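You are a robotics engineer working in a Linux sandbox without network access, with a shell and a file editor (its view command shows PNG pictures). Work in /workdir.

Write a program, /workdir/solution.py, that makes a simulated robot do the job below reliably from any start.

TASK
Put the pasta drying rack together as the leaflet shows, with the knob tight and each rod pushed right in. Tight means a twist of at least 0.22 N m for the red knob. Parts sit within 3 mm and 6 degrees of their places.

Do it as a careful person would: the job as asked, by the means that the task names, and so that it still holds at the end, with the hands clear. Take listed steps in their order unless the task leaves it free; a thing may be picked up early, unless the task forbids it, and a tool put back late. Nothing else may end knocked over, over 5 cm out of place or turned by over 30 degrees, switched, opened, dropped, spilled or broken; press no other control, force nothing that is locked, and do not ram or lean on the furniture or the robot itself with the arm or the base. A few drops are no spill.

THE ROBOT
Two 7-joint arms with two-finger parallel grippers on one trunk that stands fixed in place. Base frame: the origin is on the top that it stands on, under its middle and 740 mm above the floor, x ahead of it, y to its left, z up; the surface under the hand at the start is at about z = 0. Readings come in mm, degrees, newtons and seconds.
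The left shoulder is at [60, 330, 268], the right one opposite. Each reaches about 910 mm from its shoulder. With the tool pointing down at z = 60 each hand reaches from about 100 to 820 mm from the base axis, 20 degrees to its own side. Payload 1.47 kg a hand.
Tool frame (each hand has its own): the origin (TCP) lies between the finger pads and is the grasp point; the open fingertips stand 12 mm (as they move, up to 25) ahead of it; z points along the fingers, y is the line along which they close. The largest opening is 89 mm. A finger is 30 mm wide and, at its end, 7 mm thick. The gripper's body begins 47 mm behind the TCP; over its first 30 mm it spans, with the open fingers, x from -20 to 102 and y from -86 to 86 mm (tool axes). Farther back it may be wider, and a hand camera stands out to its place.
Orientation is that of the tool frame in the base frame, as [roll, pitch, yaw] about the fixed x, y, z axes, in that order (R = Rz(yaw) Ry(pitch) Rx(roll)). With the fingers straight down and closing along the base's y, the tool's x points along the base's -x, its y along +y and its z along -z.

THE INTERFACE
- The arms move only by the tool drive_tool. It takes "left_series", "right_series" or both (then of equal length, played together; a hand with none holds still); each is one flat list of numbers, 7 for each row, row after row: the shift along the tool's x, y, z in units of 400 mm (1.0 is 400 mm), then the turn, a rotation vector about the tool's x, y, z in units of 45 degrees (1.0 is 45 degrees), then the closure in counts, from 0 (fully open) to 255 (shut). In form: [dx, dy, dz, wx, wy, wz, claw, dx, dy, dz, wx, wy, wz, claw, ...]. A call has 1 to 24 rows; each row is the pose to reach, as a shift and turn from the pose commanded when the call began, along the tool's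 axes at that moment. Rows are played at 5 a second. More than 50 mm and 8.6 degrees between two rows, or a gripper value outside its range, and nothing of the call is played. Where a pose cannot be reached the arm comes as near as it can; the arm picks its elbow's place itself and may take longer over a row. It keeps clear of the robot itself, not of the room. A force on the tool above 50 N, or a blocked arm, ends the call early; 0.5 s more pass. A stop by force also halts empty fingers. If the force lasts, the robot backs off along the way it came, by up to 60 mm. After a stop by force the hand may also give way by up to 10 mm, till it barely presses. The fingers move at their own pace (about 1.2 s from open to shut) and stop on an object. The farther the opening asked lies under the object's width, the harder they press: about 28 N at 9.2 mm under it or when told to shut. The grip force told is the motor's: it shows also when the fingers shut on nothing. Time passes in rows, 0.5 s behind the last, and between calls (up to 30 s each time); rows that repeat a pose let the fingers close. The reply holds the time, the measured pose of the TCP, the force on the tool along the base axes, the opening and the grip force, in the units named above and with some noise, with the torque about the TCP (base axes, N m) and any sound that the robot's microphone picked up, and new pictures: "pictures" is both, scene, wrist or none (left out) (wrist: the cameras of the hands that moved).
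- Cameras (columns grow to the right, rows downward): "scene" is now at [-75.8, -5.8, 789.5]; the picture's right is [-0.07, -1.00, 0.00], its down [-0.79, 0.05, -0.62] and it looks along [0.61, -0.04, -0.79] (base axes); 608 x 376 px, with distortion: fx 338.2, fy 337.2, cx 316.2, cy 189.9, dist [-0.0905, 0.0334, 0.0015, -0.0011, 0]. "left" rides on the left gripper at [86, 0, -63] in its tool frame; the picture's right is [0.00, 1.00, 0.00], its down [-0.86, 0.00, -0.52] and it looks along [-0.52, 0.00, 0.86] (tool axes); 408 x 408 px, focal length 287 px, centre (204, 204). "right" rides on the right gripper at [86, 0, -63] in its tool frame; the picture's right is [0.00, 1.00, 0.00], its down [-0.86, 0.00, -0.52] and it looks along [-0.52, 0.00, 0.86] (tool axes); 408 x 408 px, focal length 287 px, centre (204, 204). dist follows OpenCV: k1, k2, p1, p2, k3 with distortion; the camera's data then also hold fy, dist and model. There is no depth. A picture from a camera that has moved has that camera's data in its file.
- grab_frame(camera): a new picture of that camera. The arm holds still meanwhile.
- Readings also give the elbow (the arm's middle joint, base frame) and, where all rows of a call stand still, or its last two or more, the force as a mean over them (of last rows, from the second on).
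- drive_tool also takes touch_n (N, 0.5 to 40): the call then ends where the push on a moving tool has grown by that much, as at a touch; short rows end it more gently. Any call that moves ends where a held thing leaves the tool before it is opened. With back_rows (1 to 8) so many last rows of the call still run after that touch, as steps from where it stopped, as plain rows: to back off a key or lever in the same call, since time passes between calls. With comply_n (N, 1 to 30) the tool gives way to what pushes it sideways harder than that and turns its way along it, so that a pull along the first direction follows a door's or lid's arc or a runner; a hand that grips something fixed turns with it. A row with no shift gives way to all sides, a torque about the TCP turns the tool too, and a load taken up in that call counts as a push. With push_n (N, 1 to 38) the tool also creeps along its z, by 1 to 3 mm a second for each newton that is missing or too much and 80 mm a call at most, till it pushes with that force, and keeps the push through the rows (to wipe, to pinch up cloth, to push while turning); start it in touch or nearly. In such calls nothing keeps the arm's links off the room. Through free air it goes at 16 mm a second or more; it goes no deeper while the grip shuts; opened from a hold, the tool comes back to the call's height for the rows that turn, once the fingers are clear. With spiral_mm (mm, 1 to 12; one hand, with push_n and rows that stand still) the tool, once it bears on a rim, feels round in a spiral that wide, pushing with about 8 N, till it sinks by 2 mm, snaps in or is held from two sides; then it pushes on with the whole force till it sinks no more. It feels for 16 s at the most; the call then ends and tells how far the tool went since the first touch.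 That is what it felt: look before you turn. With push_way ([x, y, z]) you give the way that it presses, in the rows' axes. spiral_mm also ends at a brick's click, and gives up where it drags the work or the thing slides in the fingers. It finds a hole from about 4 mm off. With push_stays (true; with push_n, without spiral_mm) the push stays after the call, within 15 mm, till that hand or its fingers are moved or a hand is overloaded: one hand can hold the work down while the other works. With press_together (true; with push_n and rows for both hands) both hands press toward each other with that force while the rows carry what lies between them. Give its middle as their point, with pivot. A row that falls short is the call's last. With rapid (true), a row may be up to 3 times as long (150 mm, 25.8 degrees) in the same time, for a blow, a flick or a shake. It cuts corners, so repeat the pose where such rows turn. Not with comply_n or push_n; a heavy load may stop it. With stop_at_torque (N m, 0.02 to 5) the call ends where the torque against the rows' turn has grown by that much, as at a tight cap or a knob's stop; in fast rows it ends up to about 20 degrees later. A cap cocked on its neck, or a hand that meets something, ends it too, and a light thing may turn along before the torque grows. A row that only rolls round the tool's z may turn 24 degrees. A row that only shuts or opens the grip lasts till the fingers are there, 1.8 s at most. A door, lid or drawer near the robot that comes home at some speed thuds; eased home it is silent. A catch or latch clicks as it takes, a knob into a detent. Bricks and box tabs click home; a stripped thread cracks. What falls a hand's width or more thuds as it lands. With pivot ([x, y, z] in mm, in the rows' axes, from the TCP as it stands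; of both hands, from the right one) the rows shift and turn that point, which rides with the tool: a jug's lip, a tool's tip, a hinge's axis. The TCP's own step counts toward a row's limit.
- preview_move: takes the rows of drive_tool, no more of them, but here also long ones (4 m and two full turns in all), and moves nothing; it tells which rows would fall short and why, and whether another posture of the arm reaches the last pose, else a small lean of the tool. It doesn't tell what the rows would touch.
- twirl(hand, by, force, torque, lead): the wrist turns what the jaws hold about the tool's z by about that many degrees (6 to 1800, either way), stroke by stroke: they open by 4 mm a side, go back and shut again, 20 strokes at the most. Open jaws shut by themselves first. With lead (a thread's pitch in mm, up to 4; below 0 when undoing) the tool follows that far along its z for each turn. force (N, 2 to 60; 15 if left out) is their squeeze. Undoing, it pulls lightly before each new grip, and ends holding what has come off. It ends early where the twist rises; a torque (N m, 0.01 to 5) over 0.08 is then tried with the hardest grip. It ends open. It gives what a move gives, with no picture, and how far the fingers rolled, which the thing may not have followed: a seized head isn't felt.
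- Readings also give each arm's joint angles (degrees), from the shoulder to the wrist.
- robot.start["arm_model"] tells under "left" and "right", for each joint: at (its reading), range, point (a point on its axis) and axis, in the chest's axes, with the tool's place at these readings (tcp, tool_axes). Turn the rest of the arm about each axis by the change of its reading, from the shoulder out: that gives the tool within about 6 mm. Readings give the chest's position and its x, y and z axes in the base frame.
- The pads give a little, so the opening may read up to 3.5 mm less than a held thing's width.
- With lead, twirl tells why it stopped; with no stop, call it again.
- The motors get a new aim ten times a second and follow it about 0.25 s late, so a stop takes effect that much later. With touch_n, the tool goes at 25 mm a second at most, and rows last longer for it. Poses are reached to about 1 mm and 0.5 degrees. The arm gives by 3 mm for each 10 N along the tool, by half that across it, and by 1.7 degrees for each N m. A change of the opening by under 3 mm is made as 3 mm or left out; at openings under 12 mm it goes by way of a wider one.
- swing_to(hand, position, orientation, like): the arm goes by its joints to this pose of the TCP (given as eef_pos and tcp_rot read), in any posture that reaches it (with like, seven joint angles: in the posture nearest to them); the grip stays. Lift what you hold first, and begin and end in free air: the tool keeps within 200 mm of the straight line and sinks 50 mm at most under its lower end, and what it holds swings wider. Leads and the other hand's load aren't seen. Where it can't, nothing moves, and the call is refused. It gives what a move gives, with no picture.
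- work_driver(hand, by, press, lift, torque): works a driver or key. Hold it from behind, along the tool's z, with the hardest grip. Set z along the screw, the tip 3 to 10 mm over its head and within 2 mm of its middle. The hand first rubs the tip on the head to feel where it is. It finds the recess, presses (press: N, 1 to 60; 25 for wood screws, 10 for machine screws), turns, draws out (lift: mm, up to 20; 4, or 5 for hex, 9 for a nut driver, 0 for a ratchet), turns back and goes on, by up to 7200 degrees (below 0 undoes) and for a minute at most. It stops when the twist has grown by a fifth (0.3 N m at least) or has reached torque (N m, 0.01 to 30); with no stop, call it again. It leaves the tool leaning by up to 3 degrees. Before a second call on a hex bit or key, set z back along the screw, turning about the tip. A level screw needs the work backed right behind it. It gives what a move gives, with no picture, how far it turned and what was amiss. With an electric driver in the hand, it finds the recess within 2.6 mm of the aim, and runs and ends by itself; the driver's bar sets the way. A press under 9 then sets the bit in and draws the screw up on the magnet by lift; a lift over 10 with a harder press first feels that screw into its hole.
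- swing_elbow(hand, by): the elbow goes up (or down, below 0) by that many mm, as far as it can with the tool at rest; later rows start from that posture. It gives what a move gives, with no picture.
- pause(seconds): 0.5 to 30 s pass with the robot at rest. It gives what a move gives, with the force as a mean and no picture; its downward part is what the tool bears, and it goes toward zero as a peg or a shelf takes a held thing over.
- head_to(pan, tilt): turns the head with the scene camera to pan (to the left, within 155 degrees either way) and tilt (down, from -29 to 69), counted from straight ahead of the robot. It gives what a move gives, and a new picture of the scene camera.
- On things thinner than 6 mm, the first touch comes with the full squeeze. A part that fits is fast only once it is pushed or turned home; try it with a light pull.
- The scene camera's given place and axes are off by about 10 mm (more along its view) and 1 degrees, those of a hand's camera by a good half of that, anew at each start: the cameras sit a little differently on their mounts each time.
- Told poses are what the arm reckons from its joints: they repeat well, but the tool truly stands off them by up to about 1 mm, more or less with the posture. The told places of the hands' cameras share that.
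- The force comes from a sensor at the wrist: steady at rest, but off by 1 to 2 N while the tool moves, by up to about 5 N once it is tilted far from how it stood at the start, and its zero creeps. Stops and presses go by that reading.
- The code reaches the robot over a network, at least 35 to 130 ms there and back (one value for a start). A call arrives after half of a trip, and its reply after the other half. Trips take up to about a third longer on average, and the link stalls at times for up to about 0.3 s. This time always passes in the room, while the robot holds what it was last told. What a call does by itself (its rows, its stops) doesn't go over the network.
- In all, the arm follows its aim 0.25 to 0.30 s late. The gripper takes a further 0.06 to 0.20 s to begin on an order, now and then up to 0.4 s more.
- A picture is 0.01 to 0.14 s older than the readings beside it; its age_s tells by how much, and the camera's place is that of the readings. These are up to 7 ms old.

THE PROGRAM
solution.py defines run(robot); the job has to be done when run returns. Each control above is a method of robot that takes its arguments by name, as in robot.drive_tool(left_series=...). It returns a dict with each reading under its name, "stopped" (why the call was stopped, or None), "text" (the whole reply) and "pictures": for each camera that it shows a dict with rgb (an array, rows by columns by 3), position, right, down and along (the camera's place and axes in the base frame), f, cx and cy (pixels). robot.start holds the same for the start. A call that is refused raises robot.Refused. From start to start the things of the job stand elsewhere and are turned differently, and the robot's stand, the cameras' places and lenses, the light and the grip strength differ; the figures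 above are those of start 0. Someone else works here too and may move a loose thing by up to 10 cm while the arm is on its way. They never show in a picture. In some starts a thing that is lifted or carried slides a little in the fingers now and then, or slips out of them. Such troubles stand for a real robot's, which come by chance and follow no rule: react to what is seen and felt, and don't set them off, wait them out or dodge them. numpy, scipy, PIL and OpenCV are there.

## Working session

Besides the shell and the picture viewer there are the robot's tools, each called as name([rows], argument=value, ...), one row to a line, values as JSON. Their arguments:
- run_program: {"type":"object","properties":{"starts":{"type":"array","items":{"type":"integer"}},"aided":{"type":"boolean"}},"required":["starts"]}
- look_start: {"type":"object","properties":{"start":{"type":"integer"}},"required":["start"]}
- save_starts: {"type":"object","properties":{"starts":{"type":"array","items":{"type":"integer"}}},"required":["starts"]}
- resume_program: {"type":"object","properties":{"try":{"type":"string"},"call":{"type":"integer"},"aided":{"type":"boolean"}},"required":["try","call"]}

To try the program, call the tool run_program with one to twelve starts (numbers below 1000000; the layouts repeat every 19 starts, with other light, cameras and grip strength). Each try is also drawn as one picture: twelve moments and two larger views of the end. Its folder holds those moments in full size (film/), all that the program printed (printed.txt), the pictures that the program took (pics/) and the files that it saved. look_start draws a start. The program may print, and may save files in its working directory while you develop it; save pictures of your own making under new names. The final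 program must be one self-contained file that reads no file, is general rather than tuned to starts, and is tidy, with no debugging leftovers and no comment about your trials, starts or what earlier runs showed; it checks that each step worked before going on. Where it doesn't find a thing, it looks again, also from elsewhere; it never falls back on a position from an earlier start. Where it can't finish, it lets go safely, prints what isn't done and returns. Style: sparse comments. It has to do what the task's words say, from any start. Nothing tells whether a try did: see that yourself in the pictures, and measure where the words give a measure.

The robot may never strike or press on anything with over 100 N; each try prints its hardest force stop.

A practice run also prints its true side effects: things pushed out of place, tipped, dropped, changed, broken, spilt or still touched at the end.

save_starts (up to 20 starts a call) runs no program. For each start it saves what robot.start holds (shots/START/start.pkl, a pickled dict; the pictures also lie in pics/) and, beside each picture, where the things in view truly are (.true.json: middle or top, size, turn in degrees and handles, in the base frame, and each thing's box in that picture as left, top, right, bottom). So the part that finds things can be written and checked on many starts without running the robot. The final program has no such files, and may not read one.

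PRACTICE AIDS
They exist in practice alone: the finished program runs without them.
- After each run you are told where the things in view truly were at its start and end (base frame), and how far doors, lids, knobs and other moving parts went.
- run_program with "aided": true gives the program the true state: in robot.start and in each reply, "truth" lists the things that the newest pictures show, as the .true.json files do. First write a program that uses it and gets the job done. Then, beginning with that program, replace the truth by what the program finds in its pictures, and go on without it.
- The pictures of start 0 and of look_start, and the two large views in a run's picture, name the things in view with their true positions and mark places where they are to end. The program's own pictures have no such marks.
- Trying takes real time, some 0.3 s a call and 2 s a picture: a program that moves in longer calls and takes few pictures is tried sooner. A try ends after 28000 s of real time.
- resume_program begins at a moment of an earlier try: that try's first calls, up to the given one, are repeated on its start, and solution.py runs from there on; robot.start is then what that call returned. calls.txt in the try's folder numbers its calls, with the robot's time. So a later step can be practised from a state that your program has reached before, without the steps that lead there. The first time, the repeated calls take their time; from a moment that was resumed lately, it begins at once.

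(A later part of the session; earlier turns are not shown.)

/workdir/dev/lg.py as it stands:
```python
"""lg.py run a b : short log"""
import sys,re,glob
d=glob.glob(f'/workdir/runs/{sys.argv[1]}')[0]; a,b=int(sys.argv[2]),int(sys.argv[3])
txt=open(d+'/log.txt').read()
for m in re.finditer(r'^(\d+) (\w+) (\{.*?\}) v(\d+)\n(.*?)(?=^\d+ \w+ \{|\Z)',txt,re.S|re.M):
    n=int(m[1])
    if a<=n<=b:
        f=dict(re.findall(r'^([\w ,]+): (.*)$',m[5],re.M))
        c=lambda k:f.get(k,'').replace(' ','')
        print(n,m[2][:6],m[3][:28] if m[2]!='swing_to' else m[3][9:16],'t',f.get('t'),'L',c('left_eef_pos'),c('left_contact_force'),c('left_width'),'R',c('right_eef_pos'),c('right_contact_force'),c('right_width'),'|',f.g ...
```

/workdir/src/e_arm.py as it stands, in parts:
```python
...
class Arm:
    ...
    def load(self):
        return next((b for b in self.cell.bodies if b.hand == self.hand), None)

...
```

run_program(starts=[66,67,68,69,71,72,73,74,75,89])

```text
start 66: the program ran to its end; ended at 1508 s after 739 calls; force stops 0; side effects: none; picture: runs/047_start66/film.png
truly, at the start (base frame, mm): notched foot middle [538.0, 7.0, 12.0], turned 152.0 degrees; arched foot middle [388.0, -280.0, 22.0], turned 90.0 degrees; rack post middle [464.0, -261.0, 35.0], turned -180.0 degrees; pale hub middle [558.0, -402.0, 29.0], turned -99.0 degrees; drying rod middle [643.0, 295.0, 27.0], turned -3.0 degrees; drying rod middle [605.0, 296.0, 27.0], turned -3.0 degrees; drying rod middle [567.0, 298.0, 27.0], turned -3.0 degrees; drying rod middle [529.0, 300.0, 27.0], turned -3.0 degrees; red collar middle [683.0, -125.0, 16.0], turned -99.0 degrees; dark hub middle [553.0, -275.0, 29.0], turned 90.0 degrees; drying rod middle [491.0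, 302.0, 27.0], turned -3.0 degrees; drying rod middle [453.0, 303.0, 27.0], turned -3.0 degrees; drying rod middle [415.0, 305.0, 27.0], turned -3.0 degrees; drying rod middle [377.0, 307.0, 27.0], turned -3.0 degrees; brass washer middle [638.0, -320.0, 19.0], turned 90.0 degrees; red knob middle [642.0, -259.0, 26.0], turned 39.0 degrees
truly, at the end (base frame, mm): notched foot middle [479.0, 35.0, 12.0], turned 132.0 degrees; arched foot middle [479.0, 35.0, 12.0], turned -137.0 degrees; rack post middle [479.0, 35.0, 135.0], turned 132.0 degrees; pale hub middle [479.0, 35.0, 180.0], turned -137.0 degrees; drying rod middle [544.0, 96.0, 172.0], turned -55.0 degrees; drying rod middle [413.0, -26.0, 172.0], turned -45.0 degrees; drying rod middle [418.0, 101.0, 172.0], turned -135.0 degrees; drying rod middle [541.0, -30.0, 172.0], turned -137.0 degrees; dark hub middle [479.0, 34.0, 234.0], turned 132.0 degrees; drying rod middle [484.0, 124.0, 225.0], turned -175.0 degrees; drying rod middle [474.0, -55.0, 225.0], turned -3.0 degrees; drying rod middle [389.0, 40.0, 225.0], turned -91.0 degrees; drying rod middle [568.0, 29.0, 225.0], turned -102.0 degrees; brass washer middle [479.0, 35.0, 254.0], turned 104.0 degrees; red knob middle [479.0, 35.0, 271.0], turned -62.0 degrees; rod board middle [512.0, 341.0, 14.0], turned 87.0 degrees
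The rack is together, with the knob tight and all eight rods pushed in.

start 67: the program ran to its end; ended at 1639 s after 779 calls; force stops 0; side effects: none; picture: runs/047_start67/film.png
truly, at the start (base frame, mm): notched foot middle [483.0, 89.0, 12.0], turned -170.0 degrees; arched foot middle [388.0, -280.0, 22.0], turned 90.0 degrees; rack post middle [464.0, -261.0, 35.0], turned -180.0 degrees; pale hub middle [539.0, -422.0, 29.0], turned 75.0 degrees; drying rod middle [643.0, 337.0, 27.0], turned 1.0 degrees; drying rod middle [605.0, 336.0, 27.0], turned 1.0 degrees; drying rod middle [567.0, 336.0, 27.0], turned 1.0 degrees; drying rod middle [529.0, 335.0, 27.0], turned 1.0 degrees; red collar middle [557.0, -93.0, 18.0], turned -153.0 degrees; dark hub middle [553.0, -275.0, 29.0], turned 90.0 degrees; drying rod middle [491.0, 334.0, 27.0], turned 1.0 degrees; drying rod middle [453.0, 334.0, 27.0], turned 1.0 degrees; drying rod middle [415.0, 333.0, 27.0], turned 1.0 degrees; drying rod middle [377.0, 332.0, 27.0], turned 1.0 degrees; brass washer middle [638.0, -320.0, 19.0], turned 90.0 degrees; red knob middle [638.0, -230.0, 26.0], turned 90.0 degrees
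truly, at the end (base frame, mm): notched foot middle [470.0, 44.0, 12.0], turned 147.0 degrees; arched foot middle [470.0, 44.0, 12.0], turned -123.0 degrees; rack post middle [470.0, 44.0, 135.0], turned 147.0 degrees; pale hub middle [470.0, 44.0, 180.0], turned 57.0 degrees; drying rod middle [519.0, 119.0, 172.0], turned -35.0 degrees; drying rod middle [422.0, -31.0, 172.0], turned -25.0 degrees; drying rod middle [394.0, 91.0, 172.0], turned -118.0 degrees; drying rod middle [545.0, -5.0, 172.0], turned -125.0 degrees; red collar middle [471.0, 44.0, 207.0], turned -121.0 degrees; dark hub middle [471.0, 44.0, 234.0], turned 148.0 degrees; drying rod middle [449.0, 131.0, 225.0], turned 6.0 degrees; drying rod middle [492.0, -43.0, 225.0], turned 16.0 degrees; drying rod middle [383.0, 23.0, 226.0], turned -69.0 degrees; drying rod middle [558.0, 64.0, 226.0], turned 112.0 degrees; brass washer middle [471.0, 44.0, 254.0], turned 151.0 degrees; red knob middle [471.0, 44.0, 271.0], turned 60.0 degrees
The rack is together, with the knob tight and all eight rods pushed in.

start 68: the program ran to its end; ended at 1258 s after 505 calls; force stops 0; side effects: none; picture: runs/047_start68/film.png
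truly, at the start (base frame, mm): notched foot middle [450.0, 103.0, 12.0], turned -153.0 degrees; arched foot middle [388.0, -180.0, 22.0], turned 90.0 degrees; rack post middle [464.0, -161.0, 35.0], turned -180.0 degrees; pale hub middle [552.0, -340.0, 28.0], turned 108.0 degrees; drying rod middle [630.0, 416.0, 27.0], turned -1.0 degrees; drying rod middle [592.0, 416.0, 27.0], turned -1.0 degrees; drying rod middle [554.0, 417.0, 27.0], turned -1.0 degrees; drying rod middle [516.0, 417.0, 27.0], turned -1.0 degrees; red collar middle [574.0, -21.0, 18.0], turned 1.0 degrees; dark hub middle [553.0, -175.0, 29.0], turned 90.0 degrees; drying rod middle [478.0, 418.0, 27.0], turned -1.0 degrees; drying rod middle [440.0, 418.0, 27.0], turned -1.0 degrees; drying rod middle [402.0, 418.0, 27.0], turned -1.0 degrees; drying rod middle [364.0, 419.0, 27.0], turned -1.0 degrees; brass washer middle [638.0, -220.0, 19.0], turned 90.0 degrees; red knob middle [638.0, -130.0, 26.0], turned 90.0 degrees
truly, at the end (base frame, mm): notched foot middle [467.0, 144.0, 12.0], turned -133.0 degrees; arched foot middle [467.0, 144.0, 12.0], turned -42.0 degrees; rack post middle [467.0, 144.0, 135.0], turned 139.0 degrees; pale hub middle [467.0, 144.0, 180.0], turned 141.0 degrees; drying rod middle [524.0, 216.0, 171.0], turned -47.0 degrees; drying rod middle [410.0, 75.0, 172.0], turned -32.0 degrees; drying rod middle [397.0, 200.0, 172.0], turned -120.0 degrees; drying rod middle [367.0, 444.0, 37.0], turned -59.0 degrees; dark hub middle [467.0, 144.0, 234.0], turned 140.0 degrees; drying rod middle [478.0, 418.0, 27.0], turned -1.0 degrees; drying rod middle [441.0, 418.0, 27.0], turned 179.0 degrees; drying rod middle [402.0, 418.0, 27.0], turned -1.0 degrees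; drying rod middle [364.0, 419.0, 27.0], turned -1.0 degrees; brass washer middle [467.0, 143.0, 254.0], turned 140.0 degrees; red knob middle [467.0, 144.0, 271.0], turned 101.0 degrees; rod board middle [498.0, 457.0, 14.0], turned 89.0 degrees
Stopped, because the left arm finds no way. Not done: putting in rod 4, putting in rod 5, putting in rod 6, putting in rod 7, putting in rod 8, making sure that all rods are right in.

start 69: the program ran to its end; ended at 1667 s after 813 calls; force stops 0; side effects: none; picture: runs/047_start69/film.png
truly, at the start (base frame, mm): notched foot middle [434.0, 12.0, 12.0], turned -146.0 degrees; arched foot middle [388.0, -280.0, 22.0], turned 90.0 degrees; rack post middle [464.0, -261.0, 35.0], turned -180.0 degrees; pale hub middle [601.0, -441.0, 28.0], turned 165.0 degrees; drying rod middle [642.0, 285.0, 27.0], turned -5.0 degrees; drying rod middle [604.0, 289.0, 27.0], turned -5.0 degrees; drying rod middle [566.0, 293.0, 27.0], turned -5.0 degrees; drying rod middle [528.0, 296.0, 27.0], turned -5.0 degrees; red collar middle [687.0, -413.0, 15.0], turned 85.0 degrees; dark hub middle [553.0, -275.0, 29.0], turned 90.0 degrees; drying rod middle [490.0, 300.0, 27.0], turned -5.0 degrees; drying rod middle [452.0, 303.0, 27.0], turned -5.0 degrees; drying rod middle [415.0, 307.0, 27.0], turned -5.0 degrees; drying rod middle [377.0, 311.0, 27.0], turned -5.0 degrees; brass washer middle [638.0, -320.0, 19.0], turned 90.0 degrees; red knob middle [632.0, -203.0, 26.0], turned -166.0 degrees
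truly, at the end (base frame, mm): notched foot middle [477.0, 35.0, 12.0], turned -138.0 degrees; arched foot middle [477.0, 35.0, 12.0], turned -48.0 degrees; rack post middle [477.0, 35.0, 135.0], turned 131.0 degrees; pale hub middle [477.0, 35.0, 180.0], turned 132.0 degrees; drying rod middle [543.0, 95.0, 172.0], turned -50.0 degrees; drying rod middle [409.0, -24.0, 172.0], turned -46.0 degrees; drying rod middle [417.0, 102.0, 172.0], turned -137.0 degrees; drying rod middle [537.0, -32.0, 171.0], turned -139.0 degrees; dark hub middle [477.0, 35.0, 234.0], turned -139.0 degrees; drying rod middle [387.0, 41.0, 225.0], turned -92.0 degrees; drying rod middle [566.0, 28.0, 225.0], turned -102.0 degrees; drying rod middle [471.0, -55.0, 226.0], turned -4.0 degrees; drying rod middle [482.0, 124.0, 225.0], turned -12.0 degrees; brass washer middle [477.0, 35.0, 254.0], turned 103.0 degrees; red knob middle [477.0, 35.0, 271.0], turned -177.0 degrees; rod board middle [513.0, 338.0, 14.0], turned 85.0 degrees
The rack is together, with the knob tight and all eight rods pushed in.

start 71: the program ran to its end; ended at 1479 s after 719 calls; force stops 0; side effects: none; picture: runs/047_start71/film.png
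truly, at the start (base frame, mm): notched foot middle [493.0, -77.0, 12.0], turned -161.0 degrees; arched foot middle [388.0, -380.0, 22.0], turned 90.0 degrees; rack post middle [464.0, -361.0, 35.0], turned -180.0 degrees; pale hub middle [553.0, -534.0, 29.0], turned 81.0 degrees; drying rod middle [649.0, 173.0, 27.0], turned -2.0 degrees; drying rod middle [611.0, 174.0, 27.0], turned -2.0 degrees; drying rod middle [573.0, 176.0, 27.0], turned -2.0 degrees; drying rod middle [535.0, 177.0, 27.0], turned -2.0 degrees; red collar middle [430.0, -192.0, 18.0], turned -101.0 degrees; dark hub middle [553.0, -375.0, 29.0], turned 90.0 degrees; drying rod middle [497.0, 178.0, 27.0], turned -2.0 degrees; drying rod middle [459.0, 180.0, 27.0], turned -2.0 degrees; drying rod middle [421.0, 181.0, 27.0], turned -2.0 degrees; drying rod middle [383.0, 183.0, 27.0], turned -2.0 degrees; brass washer middle [638.0, -420.0, 19.0], turned 90.0 degrees; red knob middle [645.0, -357.0, 26.0], turned -159.0 degrees
truly, at the end (base frame, mm): notched foot middle [460.0, -67.0, 12.0], turned -140.0 degrees; arched foot middle [460.0, -67.0, 12.0], turned -50.0 degrees; rack post middle [460.0, -67.0, 135.0], turned 130.0 degrees; pale hub middle [460.0, -67.0, 180.0], turned 131.0 degrees; drying rod middle [400.0, 0.0, 172.0], turned -130.0 degrees; drying rod middle [520.0, -134.0, 172.0], turned -138.0 degrees; drying rod middle [393.0, -126.0, 172.0], turned -47.0 degrees; drying rod middle [527.0, -8.0, 172.0], turned -57.0 degrees; dark hub middle [460.0, -67.0, 234.0], turned 131.0 degrees; drying rod middle [468.0, 22.0, 225.0], turned -13.0 degrees; drying rod middle [454.0, -156.0, 225.0], turned -2.0 degrees; drying rod middle [371.0, -60.0, 226.0], turned -93.0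 degrees; drying rod middle [550.0, -74.0, 226.0], turned -97.0 degrees; brass washer middle [460.0, -67.0, 254.0], turned 165.0 degrees; red knob middle [460.0, -67.0, 271.0], turned -171.0 degrees
The rack is together, with the knob tight and all eight rods pushed in.

start 72: the program ran to its end; ended at 1546 s after 753 calls; force stops 0; side effects: none; picture: runs/047_start72/film.png
truly, at the start (base frame, mm): notched foot middle [595.0, -10.0, 12.0], turned -2.0 degrees; arched foot middle [390.0, -386.0, 22.0], turned 91.0 degrees; rack post middle [465.0, -367.0, 35.0], turned -179.0 degrees; pale hub middle [569.0, -519.0, 29.0], turned -25.0 degrees; drying rod middle [646.0, 222.0, 27.0], turned 3.0 degrees; drying rod middle [608.0, 220.0, 27.0], turned 3.0 degrees; drying rod middle [570.0, 218.0, 27.0], turned 3.0 degrees; drying rod middle [532.0, 216.0, 27.0], turned 3.0 degrees; red collar middle [661.0, -274.0, 18.0], turned -23.0 degrees; dark hub middle [555.0, -379.0, 29.0], turned 91.0 degrees; drying rod middle [494.0, 214.0, 27.0], turned 3.0 degrees; drying rod middle [457.0, 212.0, 27.0], turned 3.0 degrees; drying rod middle [419.0, 210.0, 27.0], turned 3.0 degrees; drying rod middle [381.0, 208.0, 27.0], turned 3.0 degrees; brass washer middle [640.0, -423.0, 19.0], turned 91.0 degrees; red knob middle [639.0, -333.0, 26.0], turned 91.0 degrees
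truly, at the end (base frame, mm): notched foot middle [477.0, -41.0, 12.0], turned 46.0 degrees; arched foot middle [477.0, -41.0, 12.0], turned 137.0 degrees; rack post middle [476.0, -41.0, 135.0], turned 137.0 degrees; pale hub middle [476.0, -41.0, 180.0], turned -42.0 degrees; drying rod middle [537.0, 25.0, 172.0], turned -51.0 degrees; drying rod middle [416.0, -108.0, 172.0], turned -41.0 degrees; drying rod middle [410.0, 19.0, 172.0], turned -131.0 degrees; drying rod middle [543.0, -102.0, 172.0], turned -135.0 degrees; dark hub middle [476.0, -41.0, 234.0], turned 137.0 degrees; drying rod middle [474.0, 48.0, 226.0], turned -171.0 degrees; drying rod middle [480.0, -131.0, 226.0], turned 4.0 degrees; drying rod middle [387.0, -44.0, 225.0], turned -86.0 degrees; drying rod middle [566.0, -39.0, 226.0], turned -95.0 degrees; brass washer middle [477.0, -41.0, 254.0], turned 50.0 degrees; red knob middle [476.0, -41.0, 271.0], turned 169.0 degrees; rod board middle [511.0, 255.0, 14.0], turned 93.0 degrees
The rack is together, with the knob tight and all eight rods pushed in.

start 73: the program ran to its end; ended at 1786 s after 840 calls; force stops 0; side effects: none; picture: runs/047_start73/film.png
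truly, at the start (base frame, mm): notched foot middle [516.0, 71.0, 12.0], turned 37.0 degrees; arched foot middle [338.0, -230.0, 22.0], turned 90.0 degrees; rack post middle [414.0, -211.0, 35.0], turned -180.0 degrees; pale hub middle [530.0, -379.0, 29.0], turned -17.0 degrees; drying rod middle [604.0, 352.0, 27.0], turned -1.0 degrees; drying rod middle [566.0, 352.0, 27.0], turned -1.0 degrees; drying rod middle [528.0, 353.0, 27.0], turned -1.0 degrees; drying rod middle [490.0, 354.0, 27.0], turned -1.0 degrees; red collar middle [605.0, -124.0, 18.0], turned 90.0 degrees; dark hub middle [503.0, -225.0, 29.0], turned 90.0 degrees; drying rod middle [452.0, 354.0, 27.0], turned -1.0 degrees; drying rod middle [414.0, 355.0, 27.0], turned -1.0 degrees; drying rod middle [376.0, 355.0, 27.0], turned -1.0 degrees; drying rod middle [338.0, 356.0, 27.0], turned -1.0 degrees; brass washer middle [588.0, -270.0, 19.0], turned 90.0 degrees; red knob middle [618.0, -180.0, 26.0], turned 86.0 degrees
truly, at the end (base frame, mm): notched foot middle [473.0, 84.0, 12.0], turned -45.0 degrees; arched foot middle [472.0, 84.0, 12.0], turned -135.0 degrees; rack post middle [473.0, 84.0, 135.0], turned 136.0 degrees; pale hub middle [472.0, 84.0, 180.0], turned 46.0 degrees; drying rod middle [407.0, 145.0, 172.0], turned -131.0 degrees; drying rod middle [537.0, 22.0, 172.0], turned -142.0 degrees; drying rod middle [411.0, 19.0, 172.0], turned -41.0 degrees; drying rod middle [534.0, 149.0, 172.0], turned -51.0 degrees; red collar middle [472.0, 84.0, 207.0], turned 46.0 degrees; dark hub middle [472.0, 84.0, 234.0], turned 136.0 degrees; drying rod middle [470.0, 174.0, 225.0], turned -171.0 degrees; drying rod middle [475.0, -6.0, 225.0], turned 3.0 degrees; drying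 rod middle [383.0, 84.0, 226.0], turned -84.0 degrees; drying rod middle [562.0, 85.0, 225.0], turned 98.0 degrees; brass washer middle [473.0, 84.0, 254.0], turned 137.0 degrees; red knob middle [473.0, 84.0, 271.0], turned 66.0 degrees
The rack is together, with the knob tight and all eight rods pushed in.

start 74: the program ran to its end; ended at 1572 s after 749 calls; force stops 0; side effects: none; picture: runs/047_start74/film.png
truly, at the start (base frame, mm): notched foot middle [523.0, -30.0, 12.0], turned 10.0 degrees; arched foot middle [388.0, -330.0, 22.0], turned 90.0 degrees; rack post middle [464.0, -311.0, 35.0], turned -180.0 degrees; pale hub middle [553.0, -435.0, 29.0], turned 90.0 degrees; drying rod middle [660.0, 270.0, 27.0], turned 2.0 degrees; drying rod middle [622.0, 269.0, 27.0], turned 2.0 degrees; drying rod middle [584.0, 267.0, 27.0], turned 2.0 degrees; drying rod middle [546.0, 266.0, 27.0], turned 2.0 degrees; red collar middle [663.0, -147.0, 18.0], turned -104.0 degrees; dark hub middle [553.0, -325.0, 29.0], turned 90.0 degrees; drying rod middle [508.0, 265.0, 27.0], turned 2.0 degrees; drying rod middle [470.0, 263.0, 27.0], turned 2.0 degrees; drying rod middle [432.0, 262.0, 27.0], turned 2.0 degrees; drying rod middle [394.0, 261.0, 27.0], turned 2.0 degrees; brass washer middle [638.0, -370.0, 19.0], turned 90.0 degrees; red knob middle [655.0, -274.0, 26.0], turned 102.0 degrees
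truly, at the end (base frame, mm): notched foot middle [474.0, 6.0, 12.0], turned 46.0 degrees; arched foot middle [474.0, 6.0, 12.0], turned -44.0 degrees; rack post middle [474.0, 6.0, 135.0], turned 135.0 degrees; pale hub middle [473.0, 6.0, 180.0], turned 47.0 degrees; drying rod middle [540.0, -55.0, 172.0], turned -133.0 degrees; drying rod middle [408.0, 68.0, 171.0], turned -132.0 degrees; drying rod middle [534.0, 72.0, 172.0], turned -45.0 degrees; drying rod middle [412.0, -59.0, 172.0], turned -35.0 degrees; red collar middle [474.0, 6.0, 207.0], turned -44.0 degrees; dark hub middle [474.0, 6.0, 234.0], turned 136.0 degrees; drying rod middle [474.0, 96.0, 225.0], turned -172.0 degrees; drying rod middle [475.0, -83.0, 226.0], turned 3.0 degrees; drying rod middle [384.0, 6.0, 225.0], turned -88.0 degrees; drying rod middle [563.0, 6.0, 225.0], turned -98.0 degrees; brass washer middle [473.0, 6.0, 254.0], turned 46.0 degrees; red knob middle [474.0, 6.0, 271.0], turned 62.0 degrees
The rack is together, with the knob tight and all eight rods pushed in.

start 75: the program ran to its end; ended at 1568 s after 730 calls; force stops 0; side effects: none; picture: runs/047_start75/film.png
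truly, at the start (base frame, mm): notched foot middle [526.0, -1.0, 12.0], turned -14.0 degrees; arched foot middle [388.0, -280.0, 22.0], turned 90.0 degrees; rack post middle [464.0, -261.0, 35.0], turned -180.0 degrees; pale hub middle [553.0, -385.0, 29.0], turned 90.0 degrees; drying rod middle [627.0, 252.0, 27.0], turned 1.0 degrees; drying rod middle [589.0, 251.0, 27.0], turned 1.0 degrees; drying rod middle [551.0, 251.0, 27.0], turned 1.0 degrees; drying rod middle [513.0, 250.0, 27.0], turned 1.0 degrees; red collar middle [384.0, -126.0, 18.0], turned -29.0 degrees; dark hub middle [553.0, -275.0, 29.0], turned 90.0 degrees; drying rod middle [475.0, 250.0, 27.0], turned 1.0 degrees; drying rod middle [437.0, 249.0, 27.0], turned 1.0 degrees; drying rod middle [399.0, 249.0, 27.0], turned 1.0 degrees; drying rod middle [361.0, 248.0, 27.0], turned 1.0 degrees; brass washer middle [638.0, -320.0, 19.0], turned 90.0 degrees; red knob middle [660.0, -260.0, 26.0], turned -2.0 degrees
truly, at the end (base frame, mm): notched foot middle [466.0, 13.0, 12.0], turned -47.0 degrees; arched foot middle [466.0, 13.0, 12.0], turned -137.0 degrees; rack post middle [466.0, 13.0, 135.0], turned 133.0 degrees; pale hub middle [466.0, 13.0, 180.0], turned 133.0 degrees; drying rod middle [531.0, 75.0, 172.0], turned 141.0 degrees; drying rod middle [400.0, -48.0, 172.0], turned -39.0 degrees; drying rod middle [405.0, 80.0, 172.0], turned -136.0 degrees; drying rod middle [527.0, -53.0, 172.0], turned -139.0 degrees; dark hub middle [466.0, 13.0, 234.0], turned 132.0 degrees; drying rod middle [472.0, 103.0, 225.0], turned -176.0 degrees; drying rod middle [461.0, -76.0, 226.0], turned -3.0 degrees; drying rod middle [376.0, 19.0, 225.0], turned -91.0 degrees; drying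 rod middle [555.0, 8.0, 226.0], turned -95.0 degrees; brass washer middle [465.0, 14.0, 254.0], turned 41.0 degrees; red knob middle [466.0, 13.0, 271.0], turned 18.0 degrees; rod board middle [493.0, 290.0, 14.0], turned 91.0 degrees
The rack is together, with the knob tight and all eight rods pushed in.

start 89: the program ran to its end; ended at 1574 s after 726 calls; force stops 0; side effects: none; picture: runs/047_start89/film.png
truly, at the start (base frame, mm): notched foot middle [465.0, -29.0, 12.0], turned -112.0 degrees; arched foot middle [614.0, -348.0, 22.0], turned 135.0 degrees; rack post middle [654.0, -281.0, 35.0], turned -135.0 degrees; pale hub middle [875.0, -304.0, 29.0], turned 1.0 degrees; drying rod middle [381.0, 229.0, 27.0], turned 45.0 degrees; drying rod middle [354.0, 202.0, 27.0], turned 45.0 degrees; drying rod middle [327.0, 175.0, 27.0], turned 45.0 degrees; drying rod middle [300.0, 148.0, 27.0], turned 45.0 degrees; red collar middle [686.0, -3.0, 14.0], turned -87.0 degrees; dark hub middle [727.0, -228.0, 29.0], turned 135.0 degrees; drying rod middle [273.0, 122.0, 27.0], turned 45.0 degrees; drying rod middle [246.0, 95.0, 27.0], turned 45.0 degrees; drying rod middle [219.0, 68.0, 27.0], turned 45.0 degrees; drying rod middle [192.0, 41.0, 27.0], turned 45.0 degrees; brass washer middle [819.0, -199.0, 19.0], turned 135.0 degrees; red knob middle [755.0, -136.0, 26.0], turned 135.0 degrees
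truly, at the end (base frame, mm): notched foot middle [508.0, -3.0, 12.0], turned -91.0 degrees; arched foot middle [508.0, -3.0, 12.0], turned 180.0 degrees; rack post middle [508.0, -4.0, 135.0], turned 88.0 degrees; pale hub middle [508.0, -4.0, 180.0], turned 90.0 degrees; drying rod middle [509.0, 86.0, 172.0], turned -179.0 degrees; drying rod middle [418.0, -3.0, 172.0], turned -88.0 degrees; drying rod middle [597.0, -4.0, 172.0], turned -98.0 degrees; drying rod middle [446.0, 61.0, 225.0], turned -134.0 degrees; dark hub middle [508.0, -4.0, 234.0], turned -180.0 degrees; drying rod middle [443.0, -66.0, 225.0], turned -44.0 degrees; drying rod middle [572.0, 59.0, 226.0], turned -51.0 degrees; drying rod middle [570.0, -68.0, 225.0], turned 52.0 degrees; drying rod middle [507.0, -93.0, 172.0], turned 7.0 degrees; brass washer middle [508.0, -3.0, 254.0], turned -142.0 degrees; red knob middle [508.0, -4.0, 271.0], turned 111.0 degrees; pasta rack leaflet middle [228.0, -242.0, 133.0], turned 129.0 degrees
The rack is together, with the knob tight and all eight rods pushed in.
```

```bash
cd /workdir; for d in runs/047_*; do echo "-- $d"; grep "MISHAP\|REFUSED\| ! \|find \|pressed\|touched\|firm" $d/notes.txt | grep -v "twirl stopped" | cut -c1-190; grep final $d/notes.txt | tail -1 | cut -c1-170; done
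```

```text
-- runs/047_start66
[298 v87]  firm None [0.03 0.14 0.26] 23.5
[738 v216]  final proud [1.02 0.98 1.08 0.78 0.82 1.18 1.13 0.64] askew [-0.6  -0.41 -0.81  0.42 -0.58  0.25 -0.4  -0.79]
-- runs/047_start67
[291 v89]    ! drive_tool stopped in row 17 (right hand): the torque grew by the amount asked; the commanded pose is now the measured one
[291 v89]  firm stopped in row 17 (right hand): the torque grew by the amount asked; the commanded pose is now the measured one [-0.12 -0.07 -0.17] 27.1
[355 v110] REFUSED swing_to it found no way there; nothing moved
[669 v211]  pressed True span 359.9 [array([2.1, 1.2, 0.2]), array([-0.8, -1.3,  0.3])]
[691 v215]  pressed True span 358.5 [array([ 0.3,  0.3, -0.4]), array([ 1.1, -0.7,  0.6])]
[777 v229]  final proud [1.03 0.98 0.98 0.58 0.78 0.93 1.07 0.83] askew [-0.3  -0.3   2.64 -0.51  0.53  0.63  0.56 -0.47]
-- runs/047_start68
[283 v87]    ! drive_tool stopped in row 3 (left hand): the torque grew by the amount asked; the commanded pose is now the measured one
[283 v87]  firm stopped in row 3 (left hand): the torque grew by the amount asked; the commanded pose is now the measured one [ 0.03 -0.01 -0.16] 23.7
[442 v141] MISHAP Failed('the left arm finds no way') | None | follow < bring < put_down < line_up < insert < fit_rod < build
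[465 v148] MISHAP Failed('the left arm finds no way') | None | follow < bring < put_down < line_up < insert < fit_rod < build
[479 v152] MISHAP Failed('the rack is not where it was') | None | measure < insert < fit_rod < build
[485 v153] MISHAP Failed('the left arm finds no way') | None | follow < bring < put_down < insert < fit_rod < build
[489 v155] MISHAP Failed('the left arm finds no way') | None | follow < bring < put_down < insert < fit_rod < build
[493 v157] MISHAP Failed('the left arm finds no way') | None | follow < bring < put_down < insert < fit_rod < build
[497 v159] MISHAP Failed('the left arm finds no way') | None | follow < bring < put_down < insert < fit_rod < build
-- runs/047_start69
[130 v41]    ! drive_tool stopped in row 6 (right hand): the held thing left the tool; the commanded pose is now the measured one
[130 v41] MISHAP Failed('the pale hub is not where it should be') | stopped in row 6 (right hand): the held thing left the tool; the commanded pose is now the measured one | check_hold < act
[142 v45] find pale hub at [ 542.82 -315.96    0.  ] 0.87 [ 561.13 -369.68    9.78] [-0.  0.  1.]
[219 v68]    ! drive_tool stopped in row 7 (right hand): the held thing left the tool; the commanded pose is now the measured one
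[219 v68] MISHAP Failed('the dark hub is not where it should be') | stopped in row 7 (right hand): the held thing left the tool; the commanded pose is now the measured one | check_hold < act
[229 v72] find dark hub at [ 459.18 -133.85    0.  ] 0.87 [ 460.27 -131.32    8.94] [-0. -0.  1.]
[352 v107]    ! drive_tool stopped in row 14 (right hand): the torque grew by the amount asked; the commanded pose is now the measured one
[352 v107]  firm stopped in row 14 (right hand): the torque grew by the amount asked; the commanded pose is now the measured one [-0.03  0.02 -0.15] 27.7
[812 v238]  final proud [1.36 0.66 1.27 1.01 0.88 1.28 1.07 0.87] askew [ 0.84 -0.7  -0.55 -0.28 -0.92 -0.99 -0.56  0.51]
-- runs/047_start71
[296 v87]  firm None [0.04 0.09 0.41] 21.8
[718 v217]  final proud [0.99 0.96 0.82 0.98 0.65 0.97 0.61 0.68] askew [ 0.27  0.3  -0.67 -1.25 -0.58  0.81 -0.14 -0.47]
-- runs/047_start72
[308 v87]    ! drive_tool stopped in row 18 (right hand): the torque grew by the amount asked; the commanded pose is now the measured one
[308 v87]  firm stopped in row 18 (right hand): the torque grew by the amount asked; the commanded pose is now the measured one [ 0.06  0.02 -0.18] 27.2
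[752 v216]  final proud [1.01 1.02 1.02 1.38 0.9  1.04 1.01 0.88] askew [-0.69 -0.63 -0.64 -0.83 -0.88  0.12 -0.67 -0.63]
-- runs/047_start73
[38 v16] touched on the way None [-1.36  0.32 -0.33 -0.03 -0.12  0.04]
[39 v16] MISHAP Failed('the notched foot is not where it should be') | None | take < set_foot < build
[43 v18] find notched foot at [517.31  69.78   0.  ] 0.85 [448.85 115.37  -0.46] [ 0. -0.  1.]
[318 v93]    ! drive_tool stopped in row 14 (left hand): the torque grew by the amount asked; the commanded pose is now the measured one
[318 v93]  firm stopped in row 14 (left hand): the torque grew by the amount asked; the commanded pose is now the measured one [ 0.    0.03 -0.21] 28.1
[696 v217]  pressed True span 360.2 [array([-1. ,  0.6, -0.6]), array([ 1.1, -0.8, -0.4])]
[716 v221]  pressed True span 358.6 [array([ 0.5,  0.1, -1.5]), array([-0.2, -0.3, -0.3])]
[738 v225]  pressed True span 357.8 [array([ 1.5, -0.6, -0.9]), array([-1.5, -0.7, -0.4])]
[839 v241]  final proud [0.96 0.55 1.11 0.48 1.28 1.53 0.93 0.97] askew [ 1.33 -0.62  0.52  0.94  0.78  1.06 -1.91 -1.19]
-- runs/047_start74
[294 v87]  firm None [0.   0.03 0.21] 23.0
[748 v218]  final proud [1.14 1.4  0.76 0.86 0.99 1.02 1.03 1.05] askew [ 0.86 -0.53  0.58  0.46 -1.08  0.75 -0.55 -0.71]
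-- runs/047_start75
[284 v87]    ! drive_tool stopped in row 17 (right hand): the torque grew by the amount asked; the commanded pose is now the measured one
[284 v87]  firm stopped in row 17 (right hand): the torque grew by the amount asked; the commanded pose is now the measured one [ 0.08 -0.01 -0.15] 27.0
[729 v217]  final proud [1.9  0.99 1.15 1.12 0.9  1.13 1.19 0.96] askew [ 1.09  0.99 -0.46  0.21 -0.72 -0.12 -0.19  0.07]
-- runs/047_start89
[229 v69] REFUSED swing_to it found no way there; nothing moved
[308 v88]  firm None [-0.05  0.08  0.39] 24.4
[366 v107] MISHAP Failed('the rod 8 is not where it should be') | None | take < insert < fit_rod < build
[374 v111] find rod 8 at [185.2   34.33   0.  ] 0.79 [191.67  41.64  25.83] [-0.7   0.71  0.  ]
[724 v221]  final proud [0.7  0.95 1.18 0.57 0.9  0.85 0.78 0.93] askew [-0.24 -0.55  0.5  -0.02 -0.59 -0.14 -0.51 -0.19]
```

View /workdir/runs/047_start68/film.png

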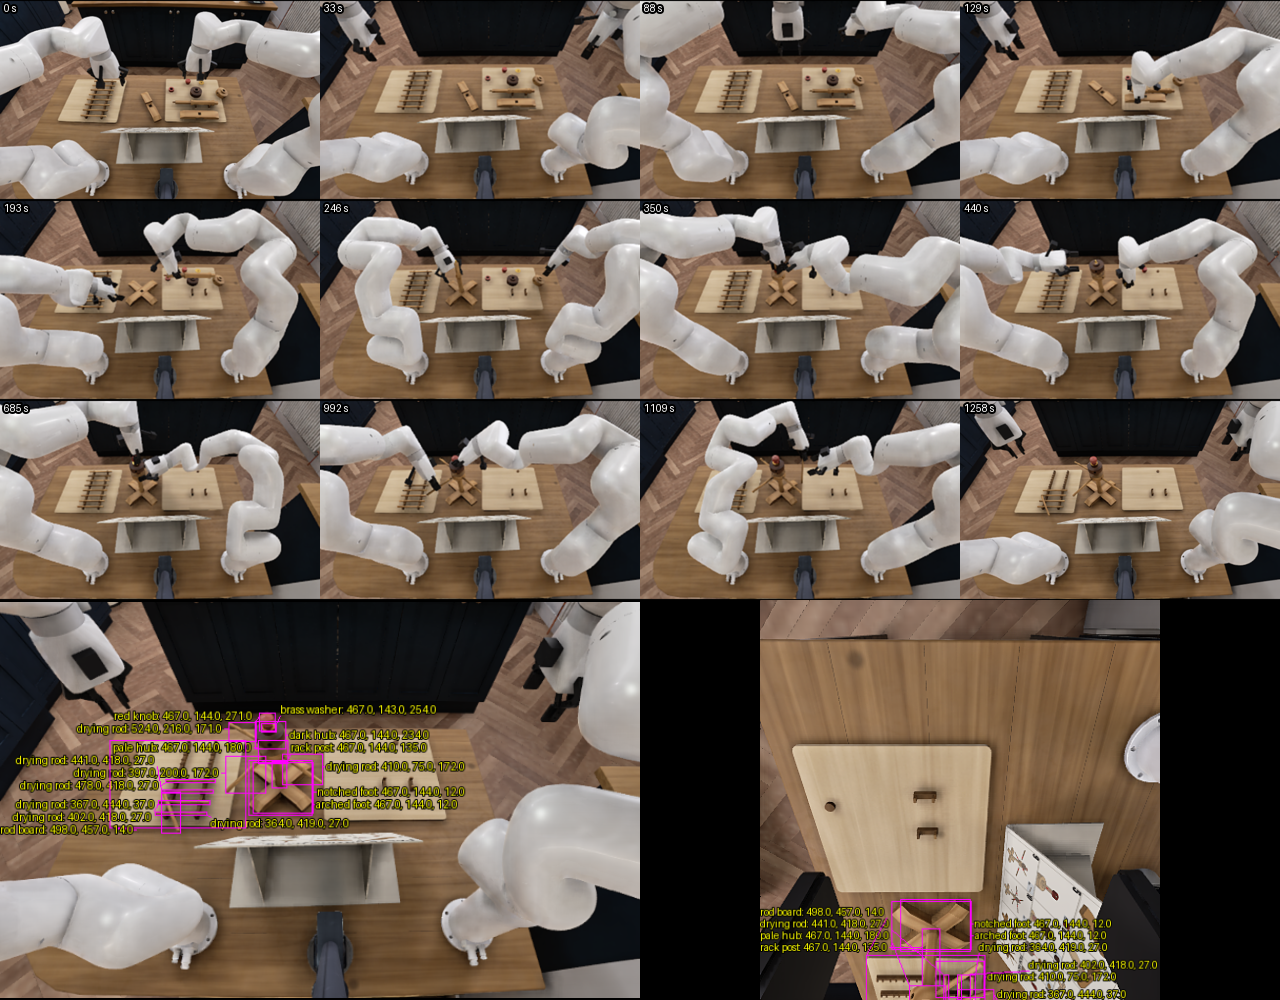

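```bash
cd /workdir; awk '/== 14/{f=1} f' runs/047_start68/notes.txt | sed -E 's/notc .* knob [0-9.]+//' | cut -c1-170 | head -50; python3 dev/lg.py 047_start68 425 445 | cut -c1-190
```

```text
[419 v133] == 14 putting in rod 4 t=1017 real=2041 cpu=243 rss=278
[422 v134] take rod 4: left cost 1.5 w10 tilt 0 seen 0.88 [-1.4  -0.2  -0.03  0.17  0.02  0.51]
[425 v135]  between the fingers 0.82 [-0.14 -0.06  0.22  0.04 -0.    0.06]
[428 v136]  width 9.6 in hand 0.78 0.73 [-0.08  0.47 -0.09 -0.4  -0.18 -0.04]
[429 v136]  carried to [467.2 355.   99.1]
[433 v136]  watch (250, 80, 85, 0) blur 0.26
[435 v138]  width 9.6 in hand 0.24 0.25 [-11.51   2.02 -11.85  -1.42  -0.15  -2.03]
[435 v138]    0.75/0.75/628:  rod  0.32 [ 0.29 -0.03  0.24  0.06  0.05  0.27] [-0.79 -0.37 -1.07 -0.01 -0.01  0.74]
[437 v138]  team [-0.36 -0.35 -0.87] aide [ 0.2   0.68 -0.71] -106
[438 v139]    0.74/0.74/750:  [-0.41  0.27 -0.03  0.07 -0.04 -0.26]
[440 v139]  hold None 34.0 [-0.3 -0.3 -1.3]
[442 v141]  width 9.6 in hand 0.33 0.35 [-11.24   0.18  -2.89  -0.07   2.72   0.29]
[442 v141] MISHAP Failed('the left arm finds no way') | None | follow < bring < put_down < line_up < insert < fit_rod < build
[442 v141] == 14 putting in rod 4 t=1073 real=2156 cpu=269 rss=278
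[448 v143]    0.78/0.78/1082:  [ 0.74 -0.28  0.07 -0.05 -0.03 -0.03]
[453 v143]  watch (250, 80, 85, 0) blur 0.33
[455 v145]  width 9.6 in hand 0.28 0.27 [ 1.03 -0.06  2.55  0.01  0.47 -0.07]
[455 v145]    0.77/0.77/575:  rod  0.28 [-0.52  0.59 -0.09 -0.06  0.07  0.47] [ 0.15  0.04 -0.2  -0.01 -0.11 -0.14]
[457 v145]  team [-0.37 -0.3  -0.88] aide [ 0.2   0.68 -0.71] -106
[458 v146]    0.76/0.76/745:  [-0.05 -0.59 -0.1   0.12 -0.   -0.57]
[463 v146]  hold None 34.0 [-0.4 -0.2 -1.4]
[465 v148]  width 9.6 in hand 0.28 0.33 [ 7.61 -0.14  7.49  0.13 17.15  0.59]
[465 v148] MISHAP Failed('the left arm finds no way') | None | follow < bring < put_down < line_up < insert < fit_rod < build
[465 v148] == 14 putting in rod 4 t=1126 real=2259 cpu=290 rss=278
[472 v150]    0.49/0.64/1040:  [ 0.08  1.93  0.38 -0.07 -0.02  0.67]
[477 v150]  watch (250, 120, 12, 180) blur 0.35
[479 v152]  width 9.6 in hand 0.32 0.33 [ 9.58  0.4  10.94 -0.39 11.84 -1.06]
[479 v152]    0.18/0.39/497:  rod  0.39 [-1.18  5.32 -0.24  0.1  -0.01  6.42] [ 0.2  -0.06 -0.67 -0.05 -0.35  0.06]
[479 v152] MISHAP Failed('the rack is not where it was') | None | measure < insert < fit_rod < build
[479 v152] == 14 putting in rod 4 t=1171 real=2352 cpu=308 rss=278
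[485 v153]    0.65/0.74/551:  [-6.19  2.21 -0.07 -0.1  -0.19 -0.25]
[485 v153] MISHAP Failed('the left arm finds no way') | None | follow < bring < put_down < insert < fit_rod < build
[485 v153] == 14 putting in rod 4 t=1216 real=2652 cpu=459 rss=278
[489 v155]    0.78/0.78/1072:  [ 0.51 -0.02  0.15  0.04  0.17 -0.1 ]
[489 v155] MISHAP Failed('the left arm finds no way') | None | follow < bring < put_down < insert < fit_rod < build
[489 v155] == 14 putting in rod 4 t=1222 real=2667 cpu=462 rss=278
[493 v157]    0.80/0.79/1136:  [-0.11  0.19  0.16 -0.03 -0.01  0.33]
[493 v157] MISHAP Failed('the left arm finds no way') | None | follow < bring < put_down < insert < fit_rod < build
[493 v157] == 14 putting in rod 4 t=1228 real=2678 cpu=464 rss=278
[497 v159]    0.78/0.78/1062:  [-0.23 -0.4  -0.46  0.07  0.   -0.81]
[497 v159] MISHAP Failed('the left arm finds no way') | None | follow < bring < put_down < insert < fit_rod < build
425 grab_f {'camera': 'left'} t None L    R    |  
426 drive_ {} t 1026.7 L [516.2,432.0,44.2] [0.4,-0.2,-0.9] 9.6 R [459.6,87.9,307.3] [-0.4,-0.1,-1.4] 48.4 |  
427 drive_ {} t 1028.4 L [516.6,431.9,83.8] [0.4,-0.2,-1.1] 9.6 R [459.6,87.9,307.3] [-0.3,0.0,-1.4] 48.4 |  
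428 grab_f {'camera': 'left'} t None L    R    |  
429 drive_ {} t 1030.7 L [467.2,355.0,99.1] [0.4,-0.3,-1.4] 9.6 R [459.6,87.9,307.3] [-0.3,-0.2,-1.3] 48.4 |  
430 swing_ 'left', t 1049.3 L [672.0,230.9,142.1] [0.4,-0.1,-0.8] 9.6 R [459.7,87.8,307.3] [-0.4,-0.3,-1.2] 48.4 |  
431 swing_ 'left', t 1051.7 L [591.1,26.1,189.3] [0.2,-0.3,-1.4] 9.6 R [459.6,87.9,307.3] [-0.3,-0.2,-1.3] 48.4 |  
432 drive_ {} t 1053.4 L [591.0,25.9,189.3] [0.4,-0.2,-1.4] 9.6 R [459.6,88.0,307.3] [-0.5,-0.2,-1.4] 88.4 |  
433 swing_ 'right' t 1058.0 L [591.0,25.9,189.3] [0.3,-0.2,-1.6] 9.6 R [475.6,-37.1,229.4] [-0.5,-0.3,-1.2] 88.4 |  
434 grab_f {'camera': 'left'} t None L    R    |  
435 grab_f {'camera': 'right'} t None L    R    |  
436 drive_ {} t 1063.4 L [591.0,25.9,189.3] [0.3,-0.3,-1.6] 9.6 R [475.9,-38.2,228.3] [-0.5,-0.3,-1.1] 56.4 |  
437 swing_ 'right' t 1065.4 L [591.0,26.0,189.3] [0.2,-0.4,-1.4] 9.6 R [457.3,77.9,318.6] [-0.4,-0.2,-1.2] 56.4 |  
438 grab_f {'camera': 'right'} t None L    R    |  
439 drive_ {'touch_n': 4} t 1071.0 L [591.0,25.9,189.3] [0.3,-0.3,-1.6] 9.6 R [470.8,122.3,272.3] [-0.2,-0.2,-1.3] 56.4 |  
440 drive_ {} t 1072.9 L [591.0,25.9,189.3] [0.3,-0.3,-1.6] 9.6 R [470.8,122.2,272.1] [-0.3,-0.3,-1.3] 34.0 |  
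441 grab_f {'camera': 'left'} t None L    R    |  
442 grab_f {'camera': 'right'} t None L    R    |  
443 drive_ {} t 1075.7 L [591.0,25.9,189.3] [0.2,-0.3,-1.6] 9.6 R [470.6,122.0,272.9] [-0.3,-0.1,-1.1] 48.4 |  
444 drive_ {'touch_n': 8} t 1078.3 L [591.0,25.9,189.3] [0.2,-0.2,-1.7] 9.6 R [460.8,87.6,307.8] [-0.4,0.1,-1.4] 48.4 |  
445 swing_ 'right' t 1080.0 L [590.9,25.7,189.3] [0.2,-0.3,-1.6] 9.6 R [425.3,-15.7,310.4] [-0.5,0.2,-1.1] 48.0 |  
```

```bash
cd /workdir; cat dev/show.py | head -30; python3 - <<'E'
import pickle, numpy as np
from PIL import Image
ims = [pickle.load(open(f'runs/047_start68/v{n:03d}.pkl', 'rb'))['picture']['rgb'] for n in (135, 136, 137, 139)]
Image.fromarray(np.hstack(ims)).save('/tmp/a.png')
E
```

```text
"""show.py run cols n1 n2 ... : recorded views with the believed bodies painted on"""
from lib import *
d = sys.argv[1]; d = d if d.startswith('/') else glob.glob(f'/workdir/runs/{d}')[0]
cols = int(sys.argv[2]); ns = [int(a) for a in sys.argv[3:]]
cell, vs = load(d, ns)
parts = {p.name: p for p in make_parts()}
ims = []
for v in sorted(vs, key=lambda v: ns.index(v.number)):
    bs = []
    for name, T, hand in v.rec['bodies']:
        if name in parts:
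            b = Body(name, parts[name].shape, T); b.hand = hand; bs.append(b)
    im = paint(v, bs if not os.environ.get('RAW') else [], bs, sc=float(os.environ.get('SC', 1.5)))
    cv2.putText(im, f'v{v.number} {v.hand}', (5, 18), 0, 0.6, (0, 0, 255), 2); ims.append(im)
    if os.environ.get('TR'):
        for t in v.rec['state'].get('truth', []):
            if os.environ['TR'] in t['name']: print(v.number, t['name'], t['centre'], t.get('turn'), {k: x for k, x in t.items() if k not in ('name', 'centre', 'turn', 'box', 'size')})
mosaic(ims, cols)
```

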